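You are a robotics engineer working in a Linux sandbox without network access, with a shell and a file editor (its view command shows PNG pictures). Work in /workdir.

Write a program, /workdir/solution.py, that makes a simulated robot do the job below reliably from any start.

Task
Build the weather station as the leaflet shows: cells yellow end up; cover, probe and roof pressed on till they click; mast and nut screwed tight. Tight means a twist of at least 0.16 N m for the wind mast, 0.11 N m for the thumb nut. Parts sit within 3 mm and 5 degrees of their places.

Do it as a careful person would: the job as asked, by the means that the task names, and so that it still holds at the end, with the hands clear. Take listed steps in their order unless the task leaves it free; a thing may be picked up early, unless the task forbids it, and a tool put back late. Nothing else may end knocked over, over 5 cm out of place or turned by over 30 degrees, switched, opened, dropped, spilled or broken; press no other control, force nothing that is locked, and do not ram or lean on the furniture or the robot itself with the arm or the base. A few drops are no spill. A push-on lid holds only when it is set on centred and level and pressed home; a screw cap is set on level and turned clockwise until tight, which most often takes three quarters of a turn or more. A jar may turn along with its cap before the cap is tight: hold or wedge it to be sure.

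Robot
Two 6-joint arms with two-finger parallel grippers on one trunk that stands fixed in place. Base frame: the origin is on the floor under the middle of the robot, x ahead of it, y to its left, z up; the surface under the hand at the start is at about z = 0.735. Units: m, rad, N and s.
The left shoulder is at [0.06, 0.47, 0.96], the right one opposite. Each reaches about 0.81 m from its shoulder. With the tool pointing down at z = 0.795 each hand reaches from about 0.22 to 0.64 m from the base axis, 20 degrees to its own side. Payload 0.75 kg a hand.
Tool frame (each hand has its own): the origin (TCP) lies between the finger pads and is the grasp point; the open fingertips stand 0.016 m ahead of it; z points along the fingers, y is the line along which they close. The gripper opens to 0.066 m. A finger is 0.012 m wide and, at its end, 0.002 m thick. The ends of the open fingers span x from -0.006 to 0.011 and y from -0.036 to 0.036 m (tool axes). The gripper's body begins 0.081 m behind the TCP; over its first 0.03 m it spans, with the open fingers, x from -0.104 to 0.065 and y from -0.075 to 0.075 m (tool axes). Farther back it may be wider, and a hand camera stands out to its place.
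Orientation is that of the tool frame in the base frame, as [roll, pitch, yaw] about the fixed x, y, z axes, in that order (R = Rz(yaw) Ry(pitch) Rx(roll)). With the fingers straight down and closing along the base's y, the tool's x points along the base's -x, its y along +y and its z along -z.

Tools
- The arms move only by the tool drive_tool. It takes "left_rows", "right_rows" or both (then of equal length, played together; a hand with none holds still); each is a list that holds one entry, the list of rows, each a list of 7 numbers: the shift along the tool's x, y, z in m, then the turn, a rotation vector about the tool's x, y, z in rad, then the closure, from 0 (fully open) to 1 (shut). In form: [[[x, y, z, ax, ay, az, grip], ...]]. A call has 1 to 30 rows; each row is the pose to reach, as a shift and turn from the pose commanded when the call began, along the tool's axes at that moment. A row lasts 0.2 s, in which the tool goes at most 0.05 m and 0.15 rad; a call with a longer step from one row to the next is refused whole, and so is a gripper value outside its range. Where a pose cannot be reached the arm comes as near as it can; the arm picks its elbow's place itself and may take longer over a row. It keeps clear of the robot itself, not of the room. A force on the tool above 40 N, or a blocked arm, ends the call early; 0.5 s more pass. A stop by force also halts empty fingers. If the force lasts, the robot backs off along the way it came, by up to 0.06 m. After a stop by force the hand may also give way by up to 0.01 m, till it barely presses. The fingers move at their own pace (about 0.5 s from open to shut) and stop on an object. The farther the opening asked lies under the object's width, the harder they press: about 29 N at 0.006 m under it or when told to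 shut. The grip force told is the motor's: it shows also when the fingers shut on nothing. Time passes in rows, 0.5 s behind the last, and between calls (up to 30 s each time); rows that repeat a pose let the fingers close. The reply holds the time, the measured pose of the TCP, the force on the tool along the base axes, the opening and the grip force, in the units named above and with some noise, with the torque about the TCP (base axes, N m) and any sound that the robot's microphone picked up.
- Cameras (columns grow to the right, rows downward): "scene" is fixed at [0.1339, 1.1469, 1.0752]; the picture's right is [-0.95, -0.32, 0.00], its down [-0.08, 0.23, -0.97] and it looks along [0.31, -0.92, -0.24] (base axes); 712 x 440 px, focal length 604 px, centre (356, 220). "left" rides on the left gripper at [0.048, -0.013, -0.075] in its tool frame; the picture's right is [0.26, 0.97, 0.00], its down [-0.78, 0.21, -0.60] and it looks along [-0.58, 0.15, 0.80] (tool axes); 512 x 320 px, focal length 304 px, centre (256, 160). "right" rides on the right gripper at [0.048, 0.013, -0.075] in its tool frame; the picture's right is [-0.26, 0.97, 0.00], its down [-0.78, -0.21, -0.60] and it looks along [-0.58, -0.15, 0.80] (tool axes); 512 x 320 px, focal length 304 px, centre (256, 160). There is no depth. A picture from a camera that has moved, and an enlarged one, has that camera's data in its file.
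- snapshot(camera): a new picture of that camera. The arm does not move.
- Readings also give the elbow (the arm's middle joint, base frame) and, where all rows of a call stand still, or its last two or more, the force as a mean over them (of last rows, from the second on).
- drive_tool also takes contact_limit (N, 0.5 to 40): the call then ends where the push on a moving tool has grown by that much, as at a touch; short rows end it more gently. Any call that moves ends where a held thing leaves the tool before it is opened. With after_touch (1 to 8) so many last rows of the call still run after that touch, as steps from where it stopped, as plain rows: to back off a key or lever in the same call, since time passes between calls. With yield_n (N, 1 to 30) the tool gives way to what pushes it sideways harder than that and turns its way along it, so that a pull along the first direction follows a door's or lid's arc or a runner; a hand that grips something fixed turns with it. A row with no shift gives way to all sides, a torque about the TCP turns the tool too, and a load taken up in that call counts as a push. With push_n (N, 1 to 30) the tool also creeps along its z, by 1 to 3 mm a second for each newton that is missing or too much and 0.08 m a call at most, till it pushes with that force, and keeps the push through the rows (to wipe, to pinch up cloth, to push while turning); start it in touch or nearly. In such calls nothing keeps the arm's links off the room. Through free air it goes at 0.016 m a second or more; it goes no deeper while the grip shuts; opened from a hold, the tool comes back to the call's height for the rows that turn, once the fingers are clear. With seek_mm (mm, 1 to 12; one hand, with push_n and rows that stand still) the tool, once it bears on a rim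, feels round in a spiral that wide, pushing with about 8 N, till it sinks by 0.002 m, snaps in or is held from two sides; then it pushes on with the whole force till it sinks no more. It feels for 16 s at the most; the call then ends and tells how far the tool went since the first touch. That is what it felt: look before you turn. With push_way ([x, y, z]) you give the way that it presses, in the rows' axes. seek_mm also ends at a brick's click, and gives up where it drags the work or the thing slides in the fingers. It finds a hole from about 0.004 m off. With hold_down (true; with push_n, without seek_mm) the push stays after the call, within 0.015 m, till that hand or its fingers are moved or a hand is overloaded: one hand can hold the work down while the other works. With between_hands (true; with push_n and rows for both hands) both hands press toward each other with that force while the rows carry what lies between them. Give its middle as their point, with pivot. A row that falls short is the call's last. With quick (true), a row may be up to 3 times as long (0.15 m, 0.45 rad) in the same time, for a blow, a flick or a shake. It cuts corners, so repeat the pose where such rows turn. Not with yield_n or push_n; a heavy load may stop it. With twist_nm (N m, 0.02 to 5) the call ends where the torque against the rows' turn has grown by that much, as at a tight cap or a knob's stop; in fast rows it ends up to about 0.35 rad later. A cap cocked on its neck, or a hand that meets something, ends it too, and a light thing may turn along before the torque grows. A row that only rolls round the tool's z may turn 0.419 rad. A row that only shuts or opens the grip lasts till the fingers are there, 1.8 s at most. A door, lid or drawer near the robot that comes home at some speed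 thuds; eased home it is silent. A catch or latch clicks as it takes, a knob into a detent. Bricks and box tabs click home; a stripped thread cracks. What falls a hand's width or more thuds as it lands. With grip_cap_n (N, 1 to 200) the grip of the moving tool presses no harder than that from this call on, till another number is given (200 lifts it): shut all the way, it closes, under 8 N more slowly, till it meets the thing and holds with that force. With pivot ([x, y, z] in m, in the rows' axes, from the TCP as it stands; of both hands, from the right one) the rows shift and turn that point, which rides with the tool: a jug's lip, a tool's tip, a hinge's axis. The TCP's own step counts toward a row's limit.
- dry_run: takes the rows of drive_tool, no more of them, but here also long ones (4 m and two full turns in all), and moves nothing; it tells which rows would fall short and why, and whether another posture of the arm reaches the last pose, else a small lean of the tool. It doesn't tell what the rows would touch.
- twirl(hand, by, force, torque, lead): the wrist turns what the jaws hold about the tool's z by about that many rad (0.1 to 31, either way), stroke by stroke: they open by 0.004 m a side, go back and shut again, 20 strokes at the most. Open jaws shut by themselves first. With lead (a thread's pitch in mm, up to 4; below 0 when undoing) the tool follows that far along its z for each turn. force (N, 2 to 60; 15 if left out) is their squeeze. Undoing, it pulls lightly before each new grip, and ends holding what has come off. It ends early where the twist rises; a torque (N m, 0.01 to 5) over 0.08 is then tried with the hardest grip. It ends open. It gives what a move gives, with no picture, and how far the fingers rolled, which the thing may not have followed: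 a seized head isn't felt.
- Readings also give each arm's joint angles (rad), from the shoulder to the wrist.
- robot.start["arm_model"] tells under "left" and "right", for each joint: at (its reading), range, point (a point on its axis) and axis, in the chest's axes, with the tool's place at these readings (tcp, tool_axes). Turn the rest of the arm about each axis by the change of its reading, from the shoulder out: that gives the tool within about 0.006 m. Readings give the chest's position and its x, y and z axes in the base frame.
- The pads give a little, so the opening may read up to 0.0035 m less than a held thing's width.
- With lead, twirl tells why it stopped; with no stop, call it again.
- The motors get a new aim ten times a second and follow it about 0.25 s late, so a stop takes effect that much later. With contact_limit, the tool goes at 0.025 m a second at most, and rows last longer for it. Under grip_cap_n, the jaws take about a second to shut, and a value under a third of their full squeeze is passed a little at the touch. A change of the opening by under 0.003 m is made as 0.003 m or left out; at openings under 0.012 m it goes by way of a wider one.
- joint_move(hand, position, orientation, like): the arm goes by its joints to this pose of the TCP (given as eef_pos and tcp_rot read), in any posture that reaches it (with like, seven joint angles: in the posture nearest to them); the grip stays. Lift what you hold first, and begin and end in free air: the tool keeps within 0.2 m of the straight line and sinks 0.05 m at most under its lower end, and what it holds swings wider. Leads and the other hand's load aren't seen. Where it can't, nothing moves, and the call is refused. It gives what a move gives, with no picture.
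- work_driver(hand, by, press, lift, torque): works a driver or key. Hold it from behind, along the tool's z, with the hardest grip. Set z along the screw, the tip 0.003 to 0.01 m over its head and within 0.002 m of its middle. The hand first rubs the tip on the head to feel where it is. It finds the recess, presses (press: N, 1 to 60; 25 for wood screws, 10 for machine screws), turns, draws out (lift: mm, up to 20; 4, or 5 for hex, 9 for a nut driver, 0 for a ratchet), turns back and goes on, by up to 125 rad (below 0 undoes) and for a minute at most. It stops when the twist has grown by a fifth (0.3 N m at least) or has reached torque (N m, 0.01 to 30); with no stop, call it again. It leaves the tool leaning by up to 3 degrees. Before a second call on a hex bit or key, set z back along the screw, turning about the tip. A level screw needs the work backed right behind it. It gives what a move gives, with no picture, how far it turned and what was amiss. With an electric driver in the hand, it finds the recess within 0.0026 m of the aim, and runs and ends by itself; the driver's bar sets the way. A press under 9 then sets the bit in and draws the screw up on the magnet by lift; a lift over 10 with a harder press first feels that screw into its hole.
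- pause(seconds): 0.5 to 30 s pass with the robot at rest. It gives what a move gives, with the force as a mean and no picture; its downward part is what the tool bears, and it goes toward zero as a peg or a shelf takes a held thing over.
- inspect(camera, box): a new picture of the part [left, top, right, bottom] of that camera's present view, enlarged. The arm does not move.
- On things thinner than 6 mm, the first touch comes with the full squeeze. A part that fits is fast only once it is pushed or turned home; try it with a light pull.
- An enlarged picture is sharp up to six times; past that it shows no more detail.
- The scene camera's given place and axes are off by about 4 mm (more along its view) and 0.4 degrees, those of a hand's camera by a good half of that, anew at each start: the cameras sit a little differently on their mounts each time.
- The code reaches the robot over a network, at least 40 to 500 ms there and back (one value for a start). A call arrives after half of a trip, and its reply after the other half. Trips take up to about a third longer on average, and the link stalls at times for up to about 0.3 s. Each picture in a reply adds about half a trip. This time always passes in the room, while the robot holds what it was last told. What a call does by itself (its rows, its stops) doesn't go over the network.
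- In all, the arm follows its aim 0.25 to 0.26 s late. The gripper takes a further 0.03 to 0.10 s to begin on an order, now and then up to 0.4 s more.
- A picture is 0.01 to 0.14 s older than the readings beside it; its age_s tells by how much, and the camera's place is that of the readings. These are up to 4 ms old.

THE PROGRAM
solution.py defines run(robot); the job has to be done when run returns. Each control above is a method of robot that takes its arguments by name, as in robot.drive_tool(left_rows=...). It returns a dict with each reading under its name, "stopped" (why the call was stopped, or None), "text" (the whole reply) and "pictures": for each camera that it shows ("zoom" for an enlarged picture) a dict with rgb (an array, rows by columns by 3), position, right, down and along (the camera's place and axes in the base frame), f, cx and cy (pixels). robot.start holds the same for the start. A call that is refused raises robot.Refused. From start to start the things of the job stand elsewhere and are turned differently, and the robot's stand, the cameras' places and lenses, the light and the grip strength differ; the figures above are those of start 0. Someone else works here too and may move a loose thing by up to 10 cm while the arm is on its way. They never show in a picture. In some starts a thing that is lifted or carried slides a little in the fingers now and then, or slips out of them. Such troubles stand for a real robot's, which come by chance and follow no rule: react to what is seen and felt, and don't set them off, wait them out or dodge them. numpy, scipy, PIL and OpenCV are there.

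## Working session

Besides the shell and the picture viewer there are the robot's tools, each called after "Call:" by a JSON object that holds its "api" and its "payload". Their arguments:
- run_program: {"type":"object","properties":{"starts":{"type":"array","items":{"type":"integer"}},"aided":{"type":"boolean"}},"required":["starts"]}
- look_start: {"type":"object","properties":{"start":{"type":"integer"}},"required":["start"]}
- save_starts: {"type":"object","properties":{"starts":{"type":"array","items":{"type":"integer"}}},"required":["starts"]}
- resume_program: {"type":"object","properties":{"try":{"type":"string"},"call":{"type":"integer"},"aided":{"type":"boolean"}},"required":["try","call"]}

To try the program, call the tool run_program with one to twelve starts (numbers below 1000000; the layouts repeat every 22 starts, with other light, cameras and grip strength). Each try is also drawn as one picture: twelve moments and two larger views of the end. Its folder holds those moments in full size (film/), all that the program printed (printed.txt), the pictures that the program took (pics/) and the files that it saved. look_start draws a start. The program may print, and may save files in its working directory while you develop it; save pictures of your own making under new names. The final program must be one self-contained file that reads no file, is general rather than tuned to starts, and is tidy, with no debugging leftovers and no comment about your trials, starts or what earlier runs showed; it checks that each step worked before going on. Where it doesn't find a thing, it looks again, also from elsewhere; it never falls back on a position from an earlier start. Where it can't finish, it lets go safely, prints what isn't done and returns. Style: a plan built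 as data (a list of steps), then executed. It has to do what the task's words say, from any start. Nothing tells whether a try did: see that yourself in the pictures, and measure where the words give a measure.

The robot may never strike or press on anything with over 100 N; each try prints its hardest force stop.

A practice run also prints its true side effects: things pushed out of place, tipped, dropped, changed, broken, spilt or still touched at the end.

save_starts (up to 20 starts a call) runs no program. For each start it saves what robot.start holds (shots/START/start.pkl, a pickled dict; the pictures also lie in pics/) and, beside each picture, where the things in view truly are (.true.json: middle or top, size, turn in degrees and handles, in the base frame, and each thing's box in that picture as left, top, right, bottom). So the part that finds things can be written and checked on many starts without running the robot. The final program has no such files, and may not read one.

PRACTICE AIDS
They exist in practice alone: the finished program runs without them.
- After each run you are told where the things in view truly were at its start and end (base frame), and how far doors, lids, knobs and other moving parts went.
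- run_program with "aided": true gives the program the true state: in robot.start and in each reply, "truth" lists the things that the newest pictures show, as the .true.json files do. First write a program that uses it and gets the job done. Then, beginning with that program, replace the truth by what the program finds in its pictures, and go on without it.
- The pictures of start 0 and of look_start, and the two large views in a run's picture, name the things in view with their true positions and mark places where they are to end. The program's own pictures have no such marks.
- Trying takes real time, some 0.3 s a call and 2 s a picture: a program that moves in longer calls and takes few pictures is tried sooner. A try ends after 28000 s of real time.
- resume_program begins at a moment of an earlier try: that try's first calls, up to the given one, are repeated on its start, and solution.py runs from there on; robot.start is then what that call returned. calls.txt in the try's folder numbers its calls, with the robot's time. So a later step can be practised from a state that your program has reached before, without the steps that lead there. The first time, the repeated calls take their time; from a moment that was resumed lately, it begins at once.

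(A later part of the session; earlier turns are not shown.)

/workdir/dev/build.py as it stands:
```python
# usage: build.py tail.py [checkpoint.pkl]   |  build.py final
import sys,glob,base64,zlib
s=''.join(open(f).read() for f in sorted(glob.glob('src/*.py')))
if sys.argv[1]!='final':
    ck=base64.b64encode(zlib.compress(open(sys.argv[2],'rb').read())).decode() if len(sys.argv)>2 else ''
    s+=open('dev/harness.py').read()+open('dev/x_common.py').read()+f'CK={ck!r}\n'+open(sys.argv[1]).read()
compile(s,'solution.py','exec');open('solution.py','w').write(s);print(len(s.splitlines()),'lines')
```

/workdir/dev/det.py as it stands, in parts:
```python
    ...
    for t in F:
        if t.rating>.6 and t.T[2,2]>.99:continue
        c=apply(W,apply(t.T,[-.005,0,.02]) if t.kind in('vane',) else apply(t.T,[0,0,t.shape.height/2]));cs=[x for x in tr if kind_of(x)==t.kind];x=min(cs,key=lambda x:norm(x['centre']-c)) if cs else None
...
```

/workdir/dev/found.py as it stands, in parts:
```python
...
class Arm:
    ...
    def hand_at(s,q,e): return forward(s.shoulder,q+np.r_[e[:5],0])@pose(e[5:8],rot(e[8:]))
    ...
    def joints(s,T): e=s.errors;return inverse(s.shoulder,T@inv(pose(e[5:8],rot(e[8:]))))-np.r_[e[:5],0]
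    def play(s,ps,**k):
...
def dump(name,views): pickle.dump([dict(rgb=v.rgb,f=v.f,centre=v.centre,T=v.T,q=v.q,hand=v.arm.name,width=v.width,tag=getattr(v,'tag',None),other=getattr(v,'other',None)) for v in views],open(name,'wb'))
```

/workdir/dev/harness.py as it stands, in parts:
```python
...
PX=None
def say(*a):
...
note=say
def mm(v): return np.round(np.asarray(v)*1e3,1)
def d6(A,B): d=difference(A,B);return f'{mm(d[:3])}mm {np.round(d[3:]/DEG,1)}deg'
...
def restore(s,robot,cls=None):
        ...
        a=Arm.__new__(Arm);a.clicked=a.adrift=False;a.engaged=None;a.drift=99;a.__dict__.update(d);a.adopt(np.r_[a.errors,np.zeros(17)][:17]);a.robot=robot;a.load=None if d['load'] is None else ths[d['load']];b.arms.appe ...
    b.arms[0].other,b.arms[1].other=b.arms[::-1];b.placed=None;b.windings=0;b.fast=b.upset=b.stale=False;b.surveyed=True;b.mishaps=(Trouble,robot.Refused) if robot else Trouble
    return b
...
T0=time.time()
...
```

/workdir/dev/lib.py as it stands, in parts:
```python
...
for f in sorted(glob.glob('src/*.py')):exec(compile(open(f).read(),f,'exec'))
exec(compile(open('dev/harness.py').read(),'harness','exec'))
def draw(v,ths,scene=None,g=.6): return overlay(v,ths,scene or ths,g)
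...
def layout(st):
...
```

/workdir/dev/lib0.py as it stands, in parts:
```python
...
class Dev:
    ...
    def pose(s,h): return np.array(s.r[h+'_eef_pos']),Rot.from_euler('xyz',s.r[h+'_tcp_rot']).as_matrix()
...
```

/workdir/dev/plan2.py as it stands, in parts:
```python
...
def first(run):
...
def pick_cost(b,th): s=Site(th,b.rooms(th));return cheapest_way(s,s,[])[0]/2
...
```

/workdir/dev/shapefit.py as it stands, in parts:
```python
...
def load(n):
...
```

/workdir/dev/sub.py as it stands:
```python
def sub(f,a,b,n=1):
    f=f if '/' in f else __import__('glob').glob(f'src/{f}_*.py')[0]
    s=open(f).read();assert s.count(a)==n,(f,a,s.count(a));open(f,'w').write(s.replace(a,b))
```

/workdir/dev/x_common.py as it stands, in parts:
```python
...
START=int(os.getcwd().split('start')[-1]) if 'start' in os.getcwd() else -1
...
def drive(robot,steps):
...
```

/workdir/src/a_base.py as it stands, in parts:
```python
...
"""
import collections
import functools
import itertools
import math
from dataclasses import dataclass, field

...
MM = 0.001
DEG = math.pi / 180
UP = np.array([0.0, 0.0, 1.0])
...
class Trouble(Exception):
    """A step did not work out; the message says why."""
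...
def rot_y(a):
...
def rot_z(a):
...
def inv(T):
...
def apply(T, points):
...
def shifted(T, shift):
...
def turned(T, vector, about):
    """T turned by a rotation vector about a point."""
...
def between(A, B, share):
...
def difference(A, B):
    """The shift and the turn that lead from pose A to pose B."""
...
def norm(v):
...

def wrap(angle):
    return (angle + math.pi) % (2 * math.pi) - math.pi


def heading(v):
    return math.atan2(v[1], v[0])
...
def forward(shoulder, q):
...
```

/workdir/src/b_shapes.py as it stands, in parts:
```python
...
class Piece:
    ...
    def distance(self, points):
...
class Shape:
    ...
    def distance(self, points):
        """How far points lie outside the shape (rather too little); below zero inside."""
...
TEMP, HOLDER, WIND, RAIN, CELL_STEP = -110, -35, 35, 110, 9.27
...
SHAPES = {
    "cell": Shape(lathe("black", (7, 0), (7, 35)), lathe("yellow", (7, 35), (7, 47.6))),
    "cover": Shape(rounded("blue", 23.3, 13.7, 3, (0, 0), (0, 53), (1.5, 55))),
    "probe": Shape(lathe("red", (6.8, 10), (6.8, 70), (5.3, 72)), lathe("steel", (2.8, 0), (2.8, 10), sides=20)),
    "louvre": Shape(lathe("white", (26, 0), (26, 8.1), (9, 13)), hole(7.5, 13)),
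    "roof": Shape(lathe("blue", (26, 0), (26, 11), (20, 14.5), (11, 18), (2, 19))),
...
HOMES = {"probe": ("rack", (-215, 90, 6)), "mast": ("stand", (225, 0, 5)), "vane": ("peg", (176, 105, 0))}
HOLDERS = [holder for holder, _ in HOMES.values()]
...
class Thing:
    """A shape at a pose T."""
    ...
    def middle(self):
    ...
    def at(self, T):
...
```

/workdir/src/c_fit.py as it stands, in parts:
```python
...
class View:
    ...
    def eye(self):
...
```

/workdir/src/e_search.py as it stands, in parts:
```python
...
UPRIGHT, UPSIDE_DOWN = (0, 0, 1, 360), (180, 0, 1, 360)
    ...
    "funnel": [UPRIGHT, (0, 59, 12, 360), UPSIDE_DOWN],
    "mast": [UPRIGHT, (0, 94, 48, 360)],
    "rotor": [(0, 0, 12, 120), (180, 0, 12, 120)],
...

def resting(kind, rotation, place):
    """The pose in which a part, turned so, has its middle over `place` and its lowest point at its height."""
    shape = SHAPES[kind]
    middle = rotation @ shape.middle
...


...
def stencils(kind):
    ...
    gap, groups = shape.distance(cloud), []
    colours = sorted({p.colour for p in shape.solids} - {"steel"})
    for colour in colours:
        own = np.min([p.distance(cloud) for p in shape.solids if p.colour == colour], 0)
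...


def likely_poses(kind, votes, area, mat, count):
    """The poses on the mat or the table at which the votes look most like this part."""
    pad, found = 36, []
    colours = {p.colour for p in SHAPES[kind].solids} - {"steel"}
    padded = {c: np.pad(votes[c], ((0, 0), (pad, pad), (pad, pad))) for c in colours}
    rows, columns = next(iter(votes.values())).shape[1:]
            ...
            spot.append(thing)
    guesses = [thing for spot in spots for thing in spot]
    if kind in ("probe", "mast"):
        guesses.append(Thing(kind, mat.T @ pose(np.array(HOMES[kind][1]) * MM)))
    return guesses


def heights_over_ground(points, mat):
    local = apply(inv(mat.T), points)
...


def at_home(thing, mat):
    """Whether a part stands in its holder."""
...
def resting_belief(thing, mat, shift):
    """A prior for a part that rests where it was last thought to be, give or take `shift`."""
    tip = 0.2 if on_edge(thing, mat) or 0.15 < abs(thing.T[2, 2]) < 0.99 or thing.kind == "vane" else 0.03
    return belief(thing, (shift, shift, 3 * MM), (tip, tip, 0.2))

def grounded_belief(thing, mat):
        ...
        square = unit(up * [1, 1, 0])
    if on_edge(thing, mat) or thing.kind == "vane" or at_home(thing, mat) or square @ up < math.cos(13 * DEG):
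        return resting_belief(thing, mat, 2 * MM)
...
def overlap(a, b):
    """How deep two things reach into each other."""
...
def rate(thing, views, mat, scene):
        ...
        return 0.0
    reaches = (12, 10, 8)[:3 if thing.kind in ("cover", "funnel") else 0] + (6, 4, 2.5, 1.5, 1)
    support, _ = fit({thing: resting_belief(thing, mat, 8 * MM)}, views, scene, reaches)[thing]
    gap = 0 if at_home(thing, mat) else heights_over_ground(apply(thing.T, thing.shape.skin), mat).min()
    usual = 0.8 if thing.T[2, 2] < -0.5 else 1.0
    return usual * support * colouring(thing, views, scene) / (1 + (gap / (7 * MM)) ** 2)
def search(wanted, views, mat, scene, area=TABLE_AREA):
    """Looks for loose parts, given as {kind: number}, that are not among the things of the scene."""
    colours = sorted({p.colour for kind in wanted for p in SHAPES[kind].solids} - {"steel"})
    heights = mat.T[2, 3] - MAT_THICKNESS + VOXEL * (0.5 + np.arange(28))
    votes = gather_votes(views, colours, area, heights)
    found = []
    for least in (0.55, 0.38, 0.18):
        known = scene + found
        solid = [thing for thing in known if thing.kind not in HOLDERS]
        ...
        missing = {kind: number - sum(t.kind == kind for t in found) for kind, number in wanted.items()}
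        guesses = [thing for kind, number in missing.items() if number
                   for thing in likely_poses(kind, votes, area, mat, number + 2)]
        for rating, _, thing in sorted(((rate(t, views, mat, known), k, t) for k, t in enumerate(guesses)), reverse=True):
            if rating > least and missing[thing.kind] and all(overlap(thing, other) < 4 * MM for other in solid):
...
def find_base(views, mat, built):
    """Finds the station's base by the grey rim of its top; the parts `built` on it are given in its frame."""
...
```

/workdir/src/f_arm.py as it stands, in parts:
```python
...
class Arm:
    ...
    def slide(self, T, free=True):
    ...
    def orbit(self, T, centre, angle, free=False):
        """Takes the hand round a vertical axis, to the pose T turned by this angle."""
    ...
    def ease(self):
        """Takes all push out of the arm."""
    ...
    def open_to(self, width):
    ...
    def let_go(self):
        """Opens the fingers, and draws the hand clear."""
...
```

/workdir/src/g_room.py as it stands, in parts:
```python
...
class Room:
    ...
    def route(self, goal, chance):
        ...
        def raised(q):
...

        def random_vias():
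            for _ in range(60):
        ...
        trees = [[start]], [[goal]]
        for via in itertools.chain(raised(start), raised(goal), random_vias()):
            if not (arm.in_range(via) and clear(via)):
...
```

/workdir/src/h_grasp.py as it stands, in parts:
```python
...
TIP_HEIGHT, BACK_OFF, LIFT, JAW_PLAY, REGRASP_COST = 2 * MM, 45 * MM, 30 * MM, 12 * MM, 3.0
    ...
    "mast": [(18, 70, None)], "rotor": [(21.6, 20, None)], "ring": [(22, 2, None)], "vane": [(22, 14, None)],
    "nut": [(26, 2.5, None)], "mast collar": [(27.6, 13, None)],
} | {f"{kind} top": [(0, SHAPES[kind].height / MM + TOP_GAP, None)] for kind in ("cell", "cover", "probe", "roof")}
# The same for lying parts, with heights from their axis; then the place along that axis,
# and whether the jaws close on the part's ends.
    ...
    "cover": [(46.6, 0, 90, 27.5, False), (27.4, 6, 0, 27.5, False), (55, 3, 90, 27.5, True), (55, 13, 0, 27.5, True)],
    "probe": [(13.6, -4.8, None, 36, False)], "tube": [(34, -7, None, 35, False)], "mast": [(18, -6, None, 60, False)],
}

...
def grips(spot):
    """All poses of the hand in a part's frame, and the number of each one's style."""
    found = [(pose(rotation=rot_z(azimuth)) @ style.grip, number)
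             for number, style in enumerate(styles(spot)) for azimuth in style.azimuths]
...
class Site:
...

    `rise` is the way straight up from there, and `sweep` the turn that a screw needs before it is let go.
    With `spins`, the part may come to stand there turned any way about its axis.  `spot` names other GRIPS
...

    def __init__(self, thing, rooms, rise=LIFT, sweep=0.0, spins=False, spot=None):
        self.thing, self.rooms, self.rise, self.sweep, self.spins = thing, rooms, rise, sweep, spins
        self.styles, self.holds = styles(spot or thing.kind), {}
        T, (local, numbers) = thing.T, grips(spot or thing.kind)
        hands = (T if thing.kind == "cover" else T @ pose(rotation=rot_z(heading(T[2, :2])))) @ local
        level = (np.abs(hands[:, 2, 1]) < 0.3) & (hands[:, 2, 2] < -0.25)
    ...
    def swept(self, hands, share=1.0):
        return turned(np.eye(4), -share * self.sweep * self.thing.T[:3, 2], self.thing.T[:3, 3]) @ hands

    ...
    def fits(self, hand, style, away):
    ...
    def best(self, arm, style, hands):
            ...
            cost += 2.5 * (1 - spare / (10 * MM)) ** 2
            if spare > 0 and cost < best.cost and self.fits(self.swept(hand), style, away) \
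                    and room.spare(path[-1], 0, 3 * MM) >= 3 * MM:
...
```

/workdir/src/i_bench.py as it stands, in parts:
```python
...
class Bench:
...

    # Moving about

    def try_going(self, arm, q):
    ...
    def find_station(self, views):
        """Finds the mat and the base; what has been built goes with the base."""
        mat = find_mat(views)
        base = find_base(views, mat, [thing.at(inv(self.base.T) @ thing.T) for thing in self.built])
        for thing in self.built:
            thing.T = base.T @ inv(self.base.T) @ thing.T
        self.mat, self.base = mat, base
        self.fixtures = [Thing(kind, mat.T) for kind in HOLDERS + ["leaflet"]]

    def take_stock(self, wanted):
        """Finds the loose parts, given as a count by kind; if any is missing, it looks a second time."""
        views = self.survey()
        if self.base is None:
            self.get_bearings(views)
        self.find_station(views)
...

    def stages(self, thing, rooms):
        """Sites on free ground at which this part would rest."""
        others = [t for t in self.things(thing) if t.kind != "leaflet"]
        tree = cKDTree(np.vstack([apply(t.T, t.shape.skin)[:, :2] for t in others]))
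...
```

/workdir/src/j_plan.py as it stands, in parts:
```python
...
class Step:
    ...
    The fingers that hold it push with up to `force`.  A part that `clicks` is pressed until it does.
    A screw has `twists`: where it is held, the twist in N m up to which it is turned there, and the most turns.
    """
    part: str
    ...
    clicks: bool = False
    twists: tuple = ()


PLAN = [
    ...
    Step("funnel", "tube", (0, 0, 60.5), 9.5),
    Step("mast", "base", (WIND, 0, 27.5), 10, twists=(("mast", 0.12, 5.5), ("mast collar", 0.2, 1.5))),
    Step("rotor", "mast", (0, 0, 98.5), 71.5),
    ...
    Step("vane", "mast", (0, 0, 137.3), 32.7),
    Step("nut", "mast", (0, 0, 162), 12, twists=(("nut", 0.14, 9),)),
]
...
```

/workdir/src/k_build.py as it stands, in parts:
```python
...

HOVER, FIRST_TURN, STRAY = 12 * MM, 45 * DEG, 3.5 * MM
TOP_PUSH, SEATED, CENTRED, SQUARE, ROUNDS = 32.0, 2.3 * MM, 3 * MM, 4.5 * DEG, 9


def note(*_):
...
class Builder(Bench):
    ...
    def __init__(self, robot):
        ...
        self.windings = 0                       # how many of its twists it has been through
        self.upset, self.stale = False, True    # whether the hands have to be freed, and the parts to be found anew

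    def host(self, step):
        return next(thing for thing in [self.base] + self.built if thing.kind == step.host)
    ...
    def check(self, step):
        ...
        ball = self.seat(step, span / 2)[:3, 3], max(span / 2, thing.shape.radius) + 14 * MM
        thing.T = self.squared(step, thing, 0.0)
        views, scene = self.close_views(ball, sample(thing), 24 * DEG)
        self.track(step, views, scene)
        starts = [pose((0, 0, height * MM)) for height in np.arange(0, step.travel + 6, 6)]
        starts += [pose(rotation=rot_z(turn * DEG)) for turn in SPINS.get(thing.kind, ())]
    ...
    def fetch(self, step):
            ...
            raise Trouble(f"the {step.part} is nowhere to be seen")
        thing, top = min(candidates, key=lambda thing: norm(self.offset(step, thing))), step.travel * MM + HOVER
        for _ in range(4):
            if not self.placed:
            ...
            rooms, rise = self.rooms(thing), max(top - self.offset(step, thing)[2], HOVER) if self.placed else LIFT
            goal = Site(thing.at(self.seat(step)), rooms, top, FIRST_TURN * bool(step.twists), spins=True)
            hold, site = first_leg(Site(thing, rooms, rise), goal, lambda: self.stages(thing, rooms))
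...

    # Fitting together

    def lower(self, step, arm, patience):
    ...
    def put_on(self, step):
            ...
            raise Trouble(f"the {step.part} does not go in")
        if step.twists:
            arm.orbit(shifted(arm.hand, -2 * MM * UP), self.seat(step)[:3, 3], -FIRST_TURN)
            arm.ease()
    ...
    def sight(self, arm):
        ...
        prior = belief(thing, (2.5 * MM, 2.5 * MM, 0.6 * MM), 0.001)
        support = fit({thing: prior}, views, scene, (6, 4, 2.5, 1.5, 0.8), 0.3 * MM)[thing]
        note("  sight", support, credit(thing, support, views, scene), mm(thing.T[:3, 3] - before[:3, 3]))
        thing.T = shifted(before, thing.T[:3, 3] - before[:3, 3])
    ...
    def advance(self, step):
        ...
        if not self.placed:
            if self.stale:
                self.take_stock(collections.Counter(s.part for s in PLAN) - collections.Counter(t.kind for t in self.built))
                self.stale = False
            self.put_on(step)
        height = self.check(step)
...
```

```bash
cd /workdir && cp -r src dev/src_040pre
python3 - <<'E'
exec(open('dev/sub.py').read())
sub('a','import collections\n','import collections\nimport copy\n')
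sub('a','from dataclasses import dataclass, field','from dataclasses import dataclass')
sub('a','''def wrap(angle):
    return (angle + math.pi) % (2 * math.pi) - math.pi


''','')
# --- sites with a general last move, and holds on the base's sockets
sub('h','''    "nut": [(26, 2.5, None)], "mast collar": [(27.6, 13, None)],
''','''    "nut": [(26, 2.5, None)], "mast collar": [(27.6, 13, None)],
    "temp socket": [(29.6, 28.5, None)], "rain socket": [(42.8, 31, None)],
''')
sub('h','''# The same for lying parts,''','''SOCKETS = {"temp socket": TEMP * MM, "rain socket": RAIN * MM}
# The same for lying parts,''')
sub('h','''    found = [(pose(rotation=rot_z(azimuth)) @ style.grip, number)''','''    found = [(pose((SOCKETS.get(spot, 0), 0, 0), rot_z(azimuth)) @ style.grip, number)''')
sub('h','''    `rise` is the way straight up from there, and `sweep` the turn that a screw needs before it is let go.''','''    `rise` is the way straight up from there, and `end` a pose to which the part is turned before it is let go.''')
sub('h','''rise=LIFT, sweep=0.0, spins=False, spot=None):
        self.thing, self.rooms, self.rise, self.sweep, self.spins = thing, rooms, rise, sweep, spins
''','''rise=LIFT, end=None, spins=False, spot=None):
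        self.thing, self.rooms, self.rise, self.spins = thing, rooms, rise, spins
        self.end = thing.T if end is None else end
        self.sweep = round(norm(difference(thing.T, self.end)[3:]), 3)
''')
sub('h','''(T if thing.kind == "cover" else''','''(T if thing.kind in ("cover", "base") else''')
sub('h','''        return turned(np.eye(4), -share * self.sweep * self.thing.T[:3, 2], self.thing.T[:3, 3]) @ hands''','''        return between(self.thing.T, self.end, share) @ inv(self.thing.T) @ hands''')
sub('h','self.fits(self.swept(hand), style, away)','self.fits(hand, style, away)')
sub('h','"mast": [(18, -6, None, 60, False)],','\n    "mast": [(18, -6, None, 60, False), (18, -6, None, 80, False)],')
sub('h','35, False)], \n','35, False)],\n')
# --- the plan
sub('j','''    A screw has `twists`: where it is held, the twist in N m up to which it is turned there, and the most turns.
''','''    A screw gets a `first_turn` from the hand that brings it.  Its `twists` tell where it is held after that,
    the twist in N m up to which it is turned there, and the most turns.
''')
sub('j','''    twists: tuple = ()
''','''    first_turn: float = 0.0
    twists: tuple = ()
''')
sub('j','10, twists=(("mast", 0.12','10, first_turn=20 * DEG,\n         twists=(("mast", 0.12')
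sub('j','12, twists=(("nut"','12, first_turn=45 * DEG, twists=(("nut"')
sub('k','HOVER, FIRST_TURN, STRAY = 12 * MM, 45 * DEG, 3.5 * MM','HOVER, STRAY = 12 * MM, 3.5 * MM')
sub('k','top, FIRST_TURN * bool(step.twists), spins=True)','top, self.seat(step, 0, -step.first_turn), spins=True)')
sub('k','''        if step.twists:
            arm.orbit(shifted(arm.hand, -2 * MM * UP), self.seat(step)[:3, 3], -FIRST_TURN)''','''        if step.first_turn:
            arm.orbit(shifted(arm.hand, -2 * MM * UP), self.seat(step)[:3, 3], -step.first_turn)''')
# --- low route in front
sub('g','''        def random_vias():''','''        def drawn_in():
            hands = [arm.hand_at(q) for q in (start, goal)]
            top = max(T[2, 3] for T in hands) + 0.015
            return [arm.joints(shifted(T, (-back, 0, top - T[2, 3]))) for back in (0.09, 0.13) for T in hands if arm.load]

        def random_vias():''')
sub('g','itertools.chain(raised(start)','itertools.chain(drawn_in(), raised(start)')
# --- stages
sub('i','''    def stages(self, thing, rooms):
        """Sites on free ground at which this part would rest."""
        others = [t for t in self.things(thing) if t.kind != "leaflet"]''','''    def stages(self, thing, rooms, *planned):
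        """Sites on free ground at which this part would rest, clear of the planned things too."""
        others = [t for t in self.things(thing) + list(planned) if t.kind != "leaflet"]''')
sub('i','''    # Moving about
''','''    def pick_cost(self, thing):
        site = Site(thing, self.rooms(thing))
        return cheapest_way(site, site, [])[0] / 2

    def imagined(self, **changes):
        """A copy of the bench with some of its things changed."""
        bench = copy.copy(self)
        vars(bench).update(changes)
        return bench

    # Moving about
''')
sub('k','''        self.upset, self.stale = False, True    # whether the hands have to be freed, and the parts to be found anew
''','''        self.upset, self.stale = False, True    # whether the hands have to be freed, and the parts to be found anew
        self.swings = []                        # the sockets by which the base was swung aside, and its poses before
''')
sub('k','''        thing, top = min(candidates, key=lambda thing: norm(self.offset(step, thing))), step.travel * MM + HOVER
''','''        thing = min(candidates, key=lambda thing: max(self.pick_cost(thing), AWKWARD) + norm(self.offset(step, thing)))
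        top = step.travel * MM + HOVER
''')
sub('k','''ROUNDS = 32.0, 2.3 * MM, 3 * MM, 4.5 * DEG, 9
''','''ROUNDS = 32.0, 2.3 * MM, 3 * MM, 4.5 * DEG, 9
AWKWARD, SWING_COST, SWINGS = 4.0, 1.5, (-16, -12, -8, 8, 12, 16)
''')
sub('k','''    # Fitting together
''','''    # Making room

    def foreseen(self, kind):
        """The bench as it will be when the last part of a kind has its turn."""
        steps = PLAN[:max(number for number, step in enumerate(PLAN) if step.part == kind)]
        bench = self.imagined(base=self.base.at(self.swings[0][1] if self.swings else self.base.T), built=[],
                              loose=[t for t in self.loose if all(t.kind != step.part for step in steps)])
        for step in steps:
            bench.built.append(Thing(step.part, bench.seat(step)))
        return bench

    def in_the_way(self, base):
        return [t for t in self.loose if base.shape.distance(apply(inv(base.T) @ t.T, t.shape.skin)).min() < 10 * MM]

    def best_swing(self, thing):
        """The base's pose in which a part is easiest to take: the cost, the socket that swings it there, and the base."""
        ways = [(self.pick_cost(thing), None, self.base)]
        for socket, angle in itertools.product(SOCKETS, SWINGS if len(self.swings) < 2 else ()):
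            far_end = apply(self.base.T, [-1.35 * SOCKETS[socket], 0, 0])
            base = self.base.at(turned(self.base.T, angle * DEG * UP, far_end))
            if base.T[0, 3] < self.base.T[0, 3]:
                fuss = SWING_COST + abs(angle) * DEG + len(self.in_the_way(base))
                ways.append((self.imagined(base=base).pick_cost(thing) + fuss, socket, base))
        return min(ways, key=lambda way: way[0])

    def swing_base(self, socket, T):
        """Takes the base by a socket and draws it round to a pose."""
        base = self.base
        hold = best_hold(Site(base, self.rooms(base), end=T, spot=socket))
        note("swing", socket, hold.arm.name, hold.style.tilt / DEG, hold.cost, d6(base.T, T))
        arm, lead = hold.arm, np.zeros(3)
        self.reach(base, hold)
        self.shut_on(base, arm)
        grip = inv(base.T) @ arm.hand
        for _ in range(8):
            arm.slide(shifted(T @ grip, lead), free=False)
            miss = difference(arm.hand, T @ grip)[:3] * [1, 1, 0]
            note("  drag", d6(arm.hand, T @ grip), mm(lead), arm.force, mm(arm.width))
            if norm(miss) < MM:
                break
            lead = np.clip(lead + 0.7 * miss, -0.03, 0.03)
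        arm.ease()
        self.move_station(T)
        arm.let_go()

    def put_aside(self, thing, *planned):
        """Carries a loose part to free ground in front."""
        rooms = self.rooms(thing)
        start = Site(thing, rooms)
        ways = [cheapest_way(start, stage, []) for stage in self.stages(thing, rooms, *planned)]
        for hold, stage in min(ways, key=lambda way: way[0], default=(math.inf, []))[1]:
            note("aside", thing.kind, hold.arm.name, hold.style, hold.cost, stage.thing.T[:3, 3])
            self.pick(thing, hold, LIFT)
            self.set_down(hold.arm, [stage])

    def make_room(self):
        """Brings to the front what the growing station would shut in; tells whether that has moved the base.

        If the base itself is in the hand's way, it is swung aside, and back again once the parts are out.
        """
        for thing in self.loose:
            later = self.foreseen(thing.kind).pick_cost(thing)
            if later > AWKWARD and self.best_swing(thing)[0] < later - 1:
                self.examine(thing)
                cost, socket, base = self.best_swing(thing)
                note("shut in", thing.kind, later, cost, socket)
                if socket:
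                    for other in self.in_the_way(base):
                        self.examine(other)
                        self.put_aside(other, base)
                    before = self.base.T
                    self.swing_base(socket, base.T)
                    self.swings.append((socket, before))
                    return True
                self.put_aside(thing)
        swung = bool(self.swings)
        if swung:
            self.swing_base(*self.swings.pop())
        return swung

    # Fitting together
''')
sub('k','''            if self.stale:
                self.take_stock(collections.Counter(s.part for s in PLAN) - collections.Counter(t.kind for t in self.built))
                self.stale = False
''','''            while self.stale:
                self.take_stock(collections.Counter(s.part for s in PLAN) - collections.Counter(t.kind for t in self.built))
                self.stale = self.make_room()
''')
sub('i','''        base = find_base(views, mat, [thing.at(inv(self.base.T) @ thing.T) for thing in self.built])
        for thing in self.built:
            thing.T = base.T @ inv(self.base.T) @ thing.T
        self.mat, self.base = mat, base
        self.fixtures = [Thing(kind, mat.T) for kind in HOLDERS + ["leaflet"]]
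''','''        base = find_base(views, mat, [thing.at(inv(self.base.T) @ thing.T) for thing in self.built])
        self.mat, self.base = mat, self.base or base
        self.fixtures = [Thing(kind, mat.T) for kind in HOLDERS + ["leaflet"]]
        self.move_station(base.T)

    def move_station(self, T):
        """Notes the base's new pose; what has been built goes with it."""
        motion = T @ inv(self.base.T)
        for thing in [self.base] + self.built:
            thing.T = motion @ thing.T
''')
sub('i','''"""Finds the mat and the base; what has been built goes with the base."""''','''"""Finds the mat and the base."""''')
sub('dev/harness.py','b.placed=None;','b.placed=None;b.swings=[];')
E
cat > dev/room1.py <<'E'
exec(open('dev/plan2.py').read())
for run in sys.argv[1:]:
    b=first(run) if '_' in run else layout(int(run));t0=time.time();out=[]
    for th in b.loose:
        later=b.foreseen(th.kind).pick_cost(th)
        if later>3.2:
            c,s,base=b.best_swing(th);o=f'{th.kind}{np.round(th.middle[:2],2)} later {later:.1f} now {b.pick_cost(th):.1f} best {c:.1f} {s} {d6(b.base.T,base.T)} {[t.kind for t in b.in_the_way(base)]}'
            if s:
                for A,B in ((b.base,base),(base,b.base)):
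                    h=best_hold(Site(A,b.rooms(b.base),end=B.T,spot=s));o+=f' hold {h.arm.name} {h.style.tilt/DEG:.0f} {h.cost:.1f}'
            out.append(o)
    print(run,f'{time.time()-t0:.0f}s',*['\n    '+o for o in out],flush=True)
E
export OMP_NUM_THREADS=1 OPENBLAS_NUM_THREADS=1; python3 dev/room1.py $(for s in $(seq 22 33); do echo 039_start$s; done) 14 16 18 2>&1 | tail -40
```

```text
039_start22 6s 
    vane[ 0.64 -0.02] later 6.3 now inf best inf None [0. 0. 0.]mm [0. 0. 0.]deg []
039_start23 1s
039_start24 2s
039_start25 2s
039_start26 3s 
    vane[0.64 0.07] later inf now 3.9 best 3.5 temp socket [-20.7  -1.4   0. ]mm [-0.  0.  8.]deg [] hold left 10 0.1 hold left 10 0.1
039_start27 3s 
    vane[ 0.64 -0.07] later inf now 1.7 best 1.7 None [0. 0. 0.]mm [0. 0. 0.]deg []
039_start28 2s
039_start29 2s
039_start30 4s 
    vane[0.64 0.04] later inf now inf best 4.3 temp socket [-40.9  -5.9   0. ]mm [-0.  0. 16.]deg [] hold left 10 0.1 hold left 10 0.1
039_start31 5s 
    louvre[0.63 0.07] later inf now inf best 3.9 temp socket [-40.9  -6.    0. ]mm [ 0.  0. 16.]deg [] hold left 10 0.1 hold left 10 0.1
039_start32 9s 
    louvre[0.64 0.14] later inf now 2.1 best 2.1 None [0. 0. 0.]mm [0. 0. 0.]deg []
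039_start33 1s
Traceback (most recent call last):
  File "/workdir/dev/room1.py", line 3, in <module>
    b=first(run) if '_' in run else layout(int(run));t0=time.time();out=[]
                                    ~~~~~~^^^^^^^^^^
  File "<string>", line 12, in layout
_pickle.UnpicklingError: NEWOBJ class argument must be a type, not Thing
```

```bash
cd /workdir && python3 - <<'E'
exec(open('dev/sub.py').read())
sub('k','''        self.swings = []                        # the sockets by which the base was swung aside, and its poses before
''','''        self.swings, self.swings_left = [], 3   # the sockets by which the base is swung aside, and its poses before
''')
sub('k','SWINGS if len(self.swings) < 2 else ()','SWINGS if self.swings_left else ()')
sub('k','''                    before = self.base.T
                    self.swing_base''','''                    before, self.swings_left = self.base.T, self.swings_left - 1
                    self.swing_base''')
sub('dev/harness.py','b.swings=[];','b.swings=[];b.swings_left=3;')
sub('e','''    "mast": [UPRIGHT, (0, 94, 48, 360)],''','''    "mast": [UPRIGHT] + [(0, tip, 40, 360) for tip in (106, 95, 84, 72, 60, 48, 36)],''')
sub('e','''

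def resting(kind''','''UNEVEN = ("mast", "vane")       # parts that lie at a slant on level ground


def telling_colours(kind):
    """The colours by which a part is sought; small bits of steel are no help."""
    return sorted({p.colour for p in SHAPES[kind].solids if p.colour != "steel" or p.radius > 30 * MM})


def resting(kind''')
sub('e','''    colours = sorted({p.colour for p in shape.solids} - {"steel"})
''','''    colours = telling_colours(kind)
''')
sub('e','''    colours = {p.colour for p in SHAPES[kind].solids} - {"steel"}
''','''    colours = telling_colours(kind)
''')
sub('e','''    guesses = [thing for spot in spots for thing in spot]
    if kind in ("probe", "mast"):
        guesses.append(Thing(kind, mat.T @ pose(np.array(HOMES[kind][1]) * MM)))
    return guesses
''','''    return [thing for spot in spots for thing in spot]
''')
sub('e','''< 0.99 or thing.kind == "vane" else''','''< 0.99 or thing.kind in UNEVEN else''')
sub('e','''or thing.kind == "vane" or at_home''','''or thing.kind in UNEVEN or at_home''')
sub('e','''    reaches = (12, 10, 8)[:3 if thing.kind in ("cover", "funnel") else 0] + (6, 4, 2.5, 1.5, 1)
''','''    rough = thing.kind in ("cover", "funnel", "mast") and not at_home(thing, mat)
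    reaches = (12, 10, 8) * rough + (6, 4, 2.5, 1.5, 1)
''')
sub('e','''    gap = 0 if at_home(thing, mat) else heights_over_ground(apply(thing.T, thing.shape.skin), mat).min()
''','''    gap = 0 if at_home(thing, mat) else heights_over_ground(apply(thing.T, thing.shape.skin), mat).min()
''')
sub('e','''    colours = sorted({p.colour for kind in wanted for p in SHAPES[kind].solids} - {"steel"})
''','''    colours = sorted({colour for kind in wanted for colour in telling_colours(kind)})
''')
sub('e','''    for least in (0.55, 0.38, 0.18):
''','''    for homes_only, least in ((True, 0.3), (False, 0.55), (False, 0.38), (True, 0.18), (False, 0.18)):
''')
sub('e','''        guesses = [thing for kind, number in missing.items() if number
                   for thing in likely_poses(kind, votes, area, mat, number + 2)]
''','''        guesses = [thing for kind, number in missing.items() if number
                   for thing in (home_poses(kind, mat) if homes_only else likely_poses(kind, votes, area, mat, number + 2))]
''')
sub('e','''def heights_over_ground(''','''def home_poses(kind, mat):
    return [Thing(kind, mat.T @ pose(np.array(HOMES[kind][1]) * MM))] if kind in ("probe", "mast") else []


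def heights_over_ground(''')
sub('k','''(6, 4, 2.5, 1.5, 0.8), 0.3 * MM)[thing]
        note("  sight"''','''(6, 4, 2.5, 1.5, 0.8), 0.3 * MM)[thing]
        note("  sight"''')
E
sed -i 's/for A,B in/for P,B in/; s/Site(A,/Site(P,/' dev/room1.py
export OMP_NUM_THREADS=1 OPENBLAS_NUM_THREADS=1; mkdir -p dev/fbak; cp dev/f*.pkl dev/fbak/; sed -i 's/if t.rating>.6 and t.T\[2,2\]>.99:continue/if t.rating>.6 and t.T[2,2]>.99 and t.kind not in("mast","probe"):continue/' dev/det.py;  (python3 dev/det.py 0 1 2 7 > /tmp/d1.txt 2>&1 &) ; python3 dev/det.py 11 14 16 18; cat /tmp/d1.txt; python3 dev/room1.py 14 16 18; grep -vE "swoop|  low" runs/039_start27/log.txt | grep -B12 -A2 "did not get the mast" | cut -c1-200
```

```text
11 16 14s missing [] 
  probe:0.78  | mast:0.55  | roof:0.84  | cover:0.75  | cell:0.38  | funnel:0.34  | cell:0.26 
14 16 12s missing [] 
  probe:0.91  | mast:0.67  | cover:0.82  | ring:0.67 [-1  0  3](17, 0) | cell:0.55  | cell:0.41 
16 16 14s missing [] 
  probe:0.87  | mast:0.63 [-2  1  3] | roof:0.83  | cover:0.65  | ring:0.60 [-1  1  3](9, 0) | cell:0.52  | cell:0.52  | rotor:0.42 
18 16 12s missing [] 
  probe:0.93  | mast:0.62  | roof:0.93  | cover:0.80  | tube:0.75  | ring:0.57 [-1 -1  4](23, 0) | nut:0.54  | cell:0.49  | cell:0.42 
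0 16 13s missing [] 
  probe:0.92  | mast:0.70  | cover:0.80 [ 1  2 -3] | louvre:0.79  | louvre:0.73  | ring:0.72 (35, 40) | cell:0.55  | cell:0.50 
1 16 11s missing [] 
  probe:0.90  | mast:0.70  | cover:0.83  | ring:0.59  | cell:0.37  | cell:0.36 
2 16 14s missing [] 
  probe:0.84  | mast:0.58  | roof:0.82  | cover:0.62 [ 0 -1  4] | ring:0.57 [-1 -1  3](23, 0) | rotor:0.49  | cell:0.45  | cell:0.30 
7 16 13s missing [] 
  probe:0.88  | mast:0.68  | louvre:0.77  | cover:0.77 (76, 106) | rotor:0.56  | cell:0.44  | cell:0.43 
14 4s
16 4s
18 4s
  track (0.4355140186915888, 233) base [-2.7  0.8  1. ]mm [ 0.1  0.  -1.2]deg host [-2.7  0.8  1. ]mm [ 0.1  0.  -1.2]deg
check mast 0.59 [0.59 0.56 0.4 ] [1.2 3.2 0.6] 1.03
wind mast right 20.00 63.00 -63.00 [0. 0. 0.]
pre (0.6875, 33) 0.69 [ 0.6 -0.9 -0.1]mm [-0. -0. -0.]deg
  sight (0.7619047619047619, 48) 0.76 [ 0.2 -1.  -0.2]
  idle [ 2.2  0.1 -0.6] 0.06 [-1.4  2.4 -1.5]
  sight (0.6290322580645161, 39) 0.63 [-0.3 -5.7 -0.2]
  idle [0.1 5.8 0.2] 0.06 [-3.4  5.5 -0.9]
  sight (0.7868852459016393, 48) 0.79 [ 0.2 -3.  -0.1]
  idle [ 0.9  3.4 -0.1] 0.09 [-4.3  8.6  0.3]
  sight (0.7307692307692307, 38) 0.73 [-0.2 -0.7  0.1]
width 0.00
TROUBLE mast the fingers did not get the mast
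  track (0.36594202898550726, 202) base [ 2.4 -0.3  0.6]mm [ 0.3  0.1 -0.2]deg host [ 2.4 -0.3  0.6]mm [ 0.3  0.1 -0.2]deg
check mast 0.75 [0.75 0.68 0.46] [0.3 0.3 2.9] 0.71
```

```bash
cd /workdir && ls runs/039_start27 | grep mast | grep jpg | tr '\n' ' '; python3 dev/show.py 039_start27 pre_mast done_mast; grep -vE "swoop|  low" runs/039_start27/log.txt | grep -A16 "did not get the mast" | cut -c1-200
```

```text
o1080_look_mast.jpg o1083_pre_mast.jpg o1095_hover_mast.jpg o1118_done_mast.jpg o1122_pre_mast.jpg o1148_done_mast.jpg o1153_pre_mast.jpg o1241_done_mast.jpg o1245_pre_mast.jpg o1278_done_mast.jpg 12 tiles
TROUBLE mast the fingers did not get the mast
  track (0.36594202898550726, 202) base [ 2.4 -0.3  0.6]mm [ 0.3  0.1 -0.2]deg host [ 2.4 -0.3  0.6]mm [ 0.3  0.1 -0.2]deg
check mast 0.75 [0.75 0.68 0.46] [0.3 0.3 2.9] 0.71
wind mast right 20.00 60.00 -60.00 [0.  0.  2.9]
pre (0.9591836734693877, 47) 0.96 [0.8 0.6 0.8]mm [-0.4 -0.3 -0. ]deg
  sight (0.9344262295081968, 57) 0.93 [ 2.6  0.1 -0.2]
  idle [-1.1 -2.3  0.1] 0.09 [1.7 0.7 0.5]
  sight (0.9206349206349206, 58) 0.92 [ 0.   0.3 -0.1]
  idle [ 0.4 -1.6 -1. ] 0.05 [-0.2  0.9 -0.1]
  sight (0.9016393442622951, 55) 0.90 [-0.1 -0.  -0.1]
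  idle [ 0.8 -1.7  1.1] 0.07 [-0.5  0.7 -1.1]
  sight (0.9206349206349206, 58) 0.92 [ 0.2  0.  -0.1]
  STROKE 1  a=-120 0.05 miss [-0.3 -0.1 -0.6] end [ 0.1  0.1 -0.4] 16.80 at [-1.1  3.5  3.2]
  sight (0.8888888888888888, 56) 0.89 [ 0.  -0.3 -0.2]
  STROKE 2  a=-120 -0.01 miss [ 0.2 -0.8 -0.4] end [-0.3  0.5 -0.3] 16.80 at [-0.9  3.5  3.1]
  sight (0.9016393442622951, 55) 0.90 [ 0.1  0.3 -0.1]
  STROKE 3  a=-120 0.02 miss [ 0.3 -1.6  1.2] end [ 0.3  0.2 -0.6] 16.80 at [-1.1  3.6  2.9]
```

View /workdir/pics/a.png

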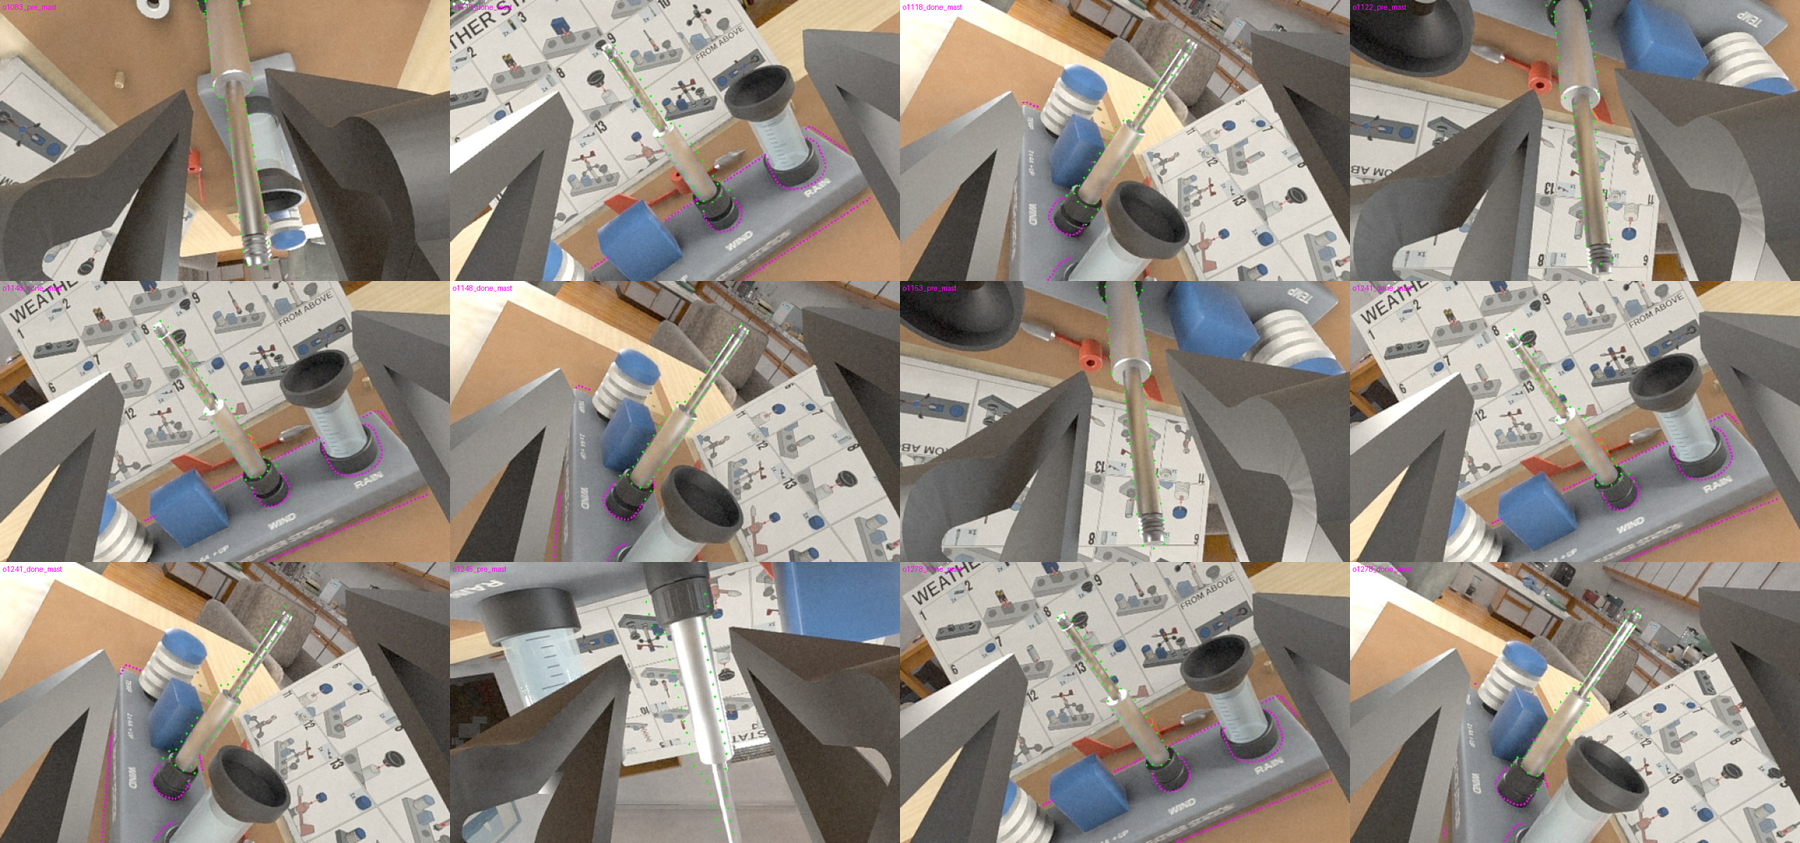

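```bash
cd /workdir && python3 - <<'E'
exec(open('dev/sub.py').read())
sub('k','''        thing.T = self.squared(step, thing, 0.0)
        views, scene = self.close_views''','''        expected = np.clip(self.offset(step, thing)[2], 0, step.travel * MM)
        thing.T = self.squared(step, thing, expected)
        views, scene = self.close_views''')
sub('k','''[pose((0, 0, height * MM)) for height in np.arange(0, step.travel + 6, 6)]''','''[pose((0, 0, height)) for height in np.r_[expected, np.arange(0, step.travel + 6, 6) * MM]]''')
E
cat >> dev/x_common.py <<'E'
_survey=Bench.survey
def _kept_survey(self):
    V=_survey(self)
    if self.base: pickle.dump(([(cv2.imencode('.png',v.rgb)[1],v.f,v.centre,v.T,np.packbits(v.free),v.gain) for v in V],[],0),open(f'survey{PX.n}.pkl','wb'))
    return V
Bench.survey=_kept_survey
DROPS={}
_carry=Builder.carry;_dice=np.random.default_rng(max(START,0))
def _clumsy(self,arm,sites):
    if DROPS.get(arm.load.kind) and sites[0].rise!=LIFT:
        DROPS[arm.load.kind]-=1;play=arm.play;share=_dice.uniform(.15,.85)
        arm.play=lambda aims:play(aims[:max(1,int(len(aims)*share))])
        try:_carry(self,arm,sites)
        finally: del arm.play
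        arm.bias[:]=0;say('FORCED DROP',share,mm(arm.load.T[:3,3]));arm.open_to(arm.engaged.style.opening);arm.open_to(arm.engaged.style.opening);raise Trouble('dropped')
    return _carry(self,arm,sites)
Builder.carry=_clumsy
E
cat > dev/t_parts.py <<'E'
def run(robot):
    if START%22 in(8,9,5): return drive(robot,PLAN[:1])
    DROPS['mast']=2;Builder.wind=lambda *a:1/0
    drive(robot,[PLAN[k] for k in (9,10,11)])
E
python3 dev/build.py final && python3 dev/lint.py; python3 dev/build.py dev/t_parts.py && python3 dev/lint.py
cat > dev/room2.py <<'E'
exec(open('dev/plan2.py').read())
step=PLAN[11]
for run in sys.argv[1:]:
    b0=first(run);b=b0.foreseen('mast');th=[t for t in b.loose if t.kind=='mast'][0];rooms=b.rooms(th);t0=time.time()
    for a in b.arms: a.read=forward(a.shoulder,posture(a,*PARKED)-a.errors[:6])
    goal=Site(th.at(b.seat(step)),rooms,step.travel*MM+HOVER,b.seat(step,0,-step.first_turn),True)
    hold,site=first_leg(Site(th,rooms),goal,lambda:b.stages(th,rooms));a=hold.arm
    a.read=forward(a.shoulder,a.joints(shifted(th.T@hold.grip,UP*LIFT))-a.errors[:6]);a.width=.0166;T0=th.T;th.T=shifted(th.T,UP*LIFT);a.hold(th);a.engaged=hold
    a.follow=lambda path,*x:print('   path',*[np.round((a.hand_at(q)@a.grip)[:3,3],2) for q in path[::2]])
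    print(run,a.name,round(hold.style.tilt/DEG),hold.style.along,site is goal);b.carry(a,[site]);a.hold(None)
    rng=np.random.default_rng(0);out=[]
    while len(out)<12:
        th.T=resting('mast',rot_z(rng.uniform(0,6.3))@rot_y(94*DEG),(b.base.T[0,3]+rng.uniform(-.2,.05),b.base.T[1,3]+rng.uniform(-.33,0),b.mat.T[2,3]))
        if any(overlap(th,o)>0 for o in b.things(th)):continue
        c,legs=cheapest_way(Site(th,rooms),goal,b.stages(th,rooms));out.append(f'{c:.0f}/{len(legs)}' if legs else f'X{b.pick_cost(th):.0f}{np.round(th.middle[:2]-b.base.T[:2,3],2)}')
    print('   ',*out,f'{time.time()-t0:.0f}s',flush=True)
E
export OMP_NUM_THREADS=1 OPENBLAS_NUM_THREADS=1; python3 dev/room2.py 039_start22 039_start24 039_start25 039_start27 039_start33
```

```text
2396 lines
undefined mm in swoop
undefined mm in descent
undefined d6 in examine
undefined mm in examine
undefined d6 in track
undefined mm in track
undefined d6 in measure_load
undefined mm in check
undefined d6 in reach
undefined mm in shut_on
undefined mm in pick
undefined d6 in pick
undefined d6 in set_down
undefined d6 in swing_base
undefined mm in swing_base
undefined mm in lower
undefined mm in put_on
undefined mm in sight
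undefined mm in wind
unused ['_', 'run']
unused methods []
unknown attrs []
2504 lines
unused ['MOTION', 'WANT', 'WAYS', '_', 'run', 'sys']
unused methods []
unknown attrs []
039_start22 left 42 80 True
   path [ 0.45 -0.07  0.81] [0.45 0.12 0.81] [0.54 0.12 0.79]
    6/2 6/2 2/1 5/2 6/2 5/2 2/1 5/2 6/2 6/2 4/1 2/1 16s
039_start24 right 44 None True
   path [ 0.45 -0.12  0.81] [0.45 0.07 0.81] [0.54 0.07 0.79]
    5/2 6/2 5/2 5/2 5/2 5/2 4/1 5/2 5/2 2/1 5/2 5/2 10s
039_start25 right 35 None True
   path [ 0.45 -0.17  0.81] [0.45 0.02 0.81] [0.54 0.02 0.79]
    3/1 3/1 2/1 2/1 2/1 2/1 2/1 3/1 3/1 3/1 3/1 2/1 8s
039_start27 right 20 None True
   path [ 0.45 -0.28  0.81] [ 0.45 -0.09  0.81] [ 0.54 -0.09  0.79]
    2/1 2/1 1/1 1/1 2/1 1/1 2/1 2/1 2/1 2/1 2/1 3/1 6s
039_start33 right 40 None True
   path [ 0.5  -0.17  0.81] [0.5  0.02 0.81] [0.59 0.02 0.79]
    6/2 4/1 4/1 5/2 6/1 6/2 5/1 4/1 5/1 5/1 5/2 5/2 9s
```

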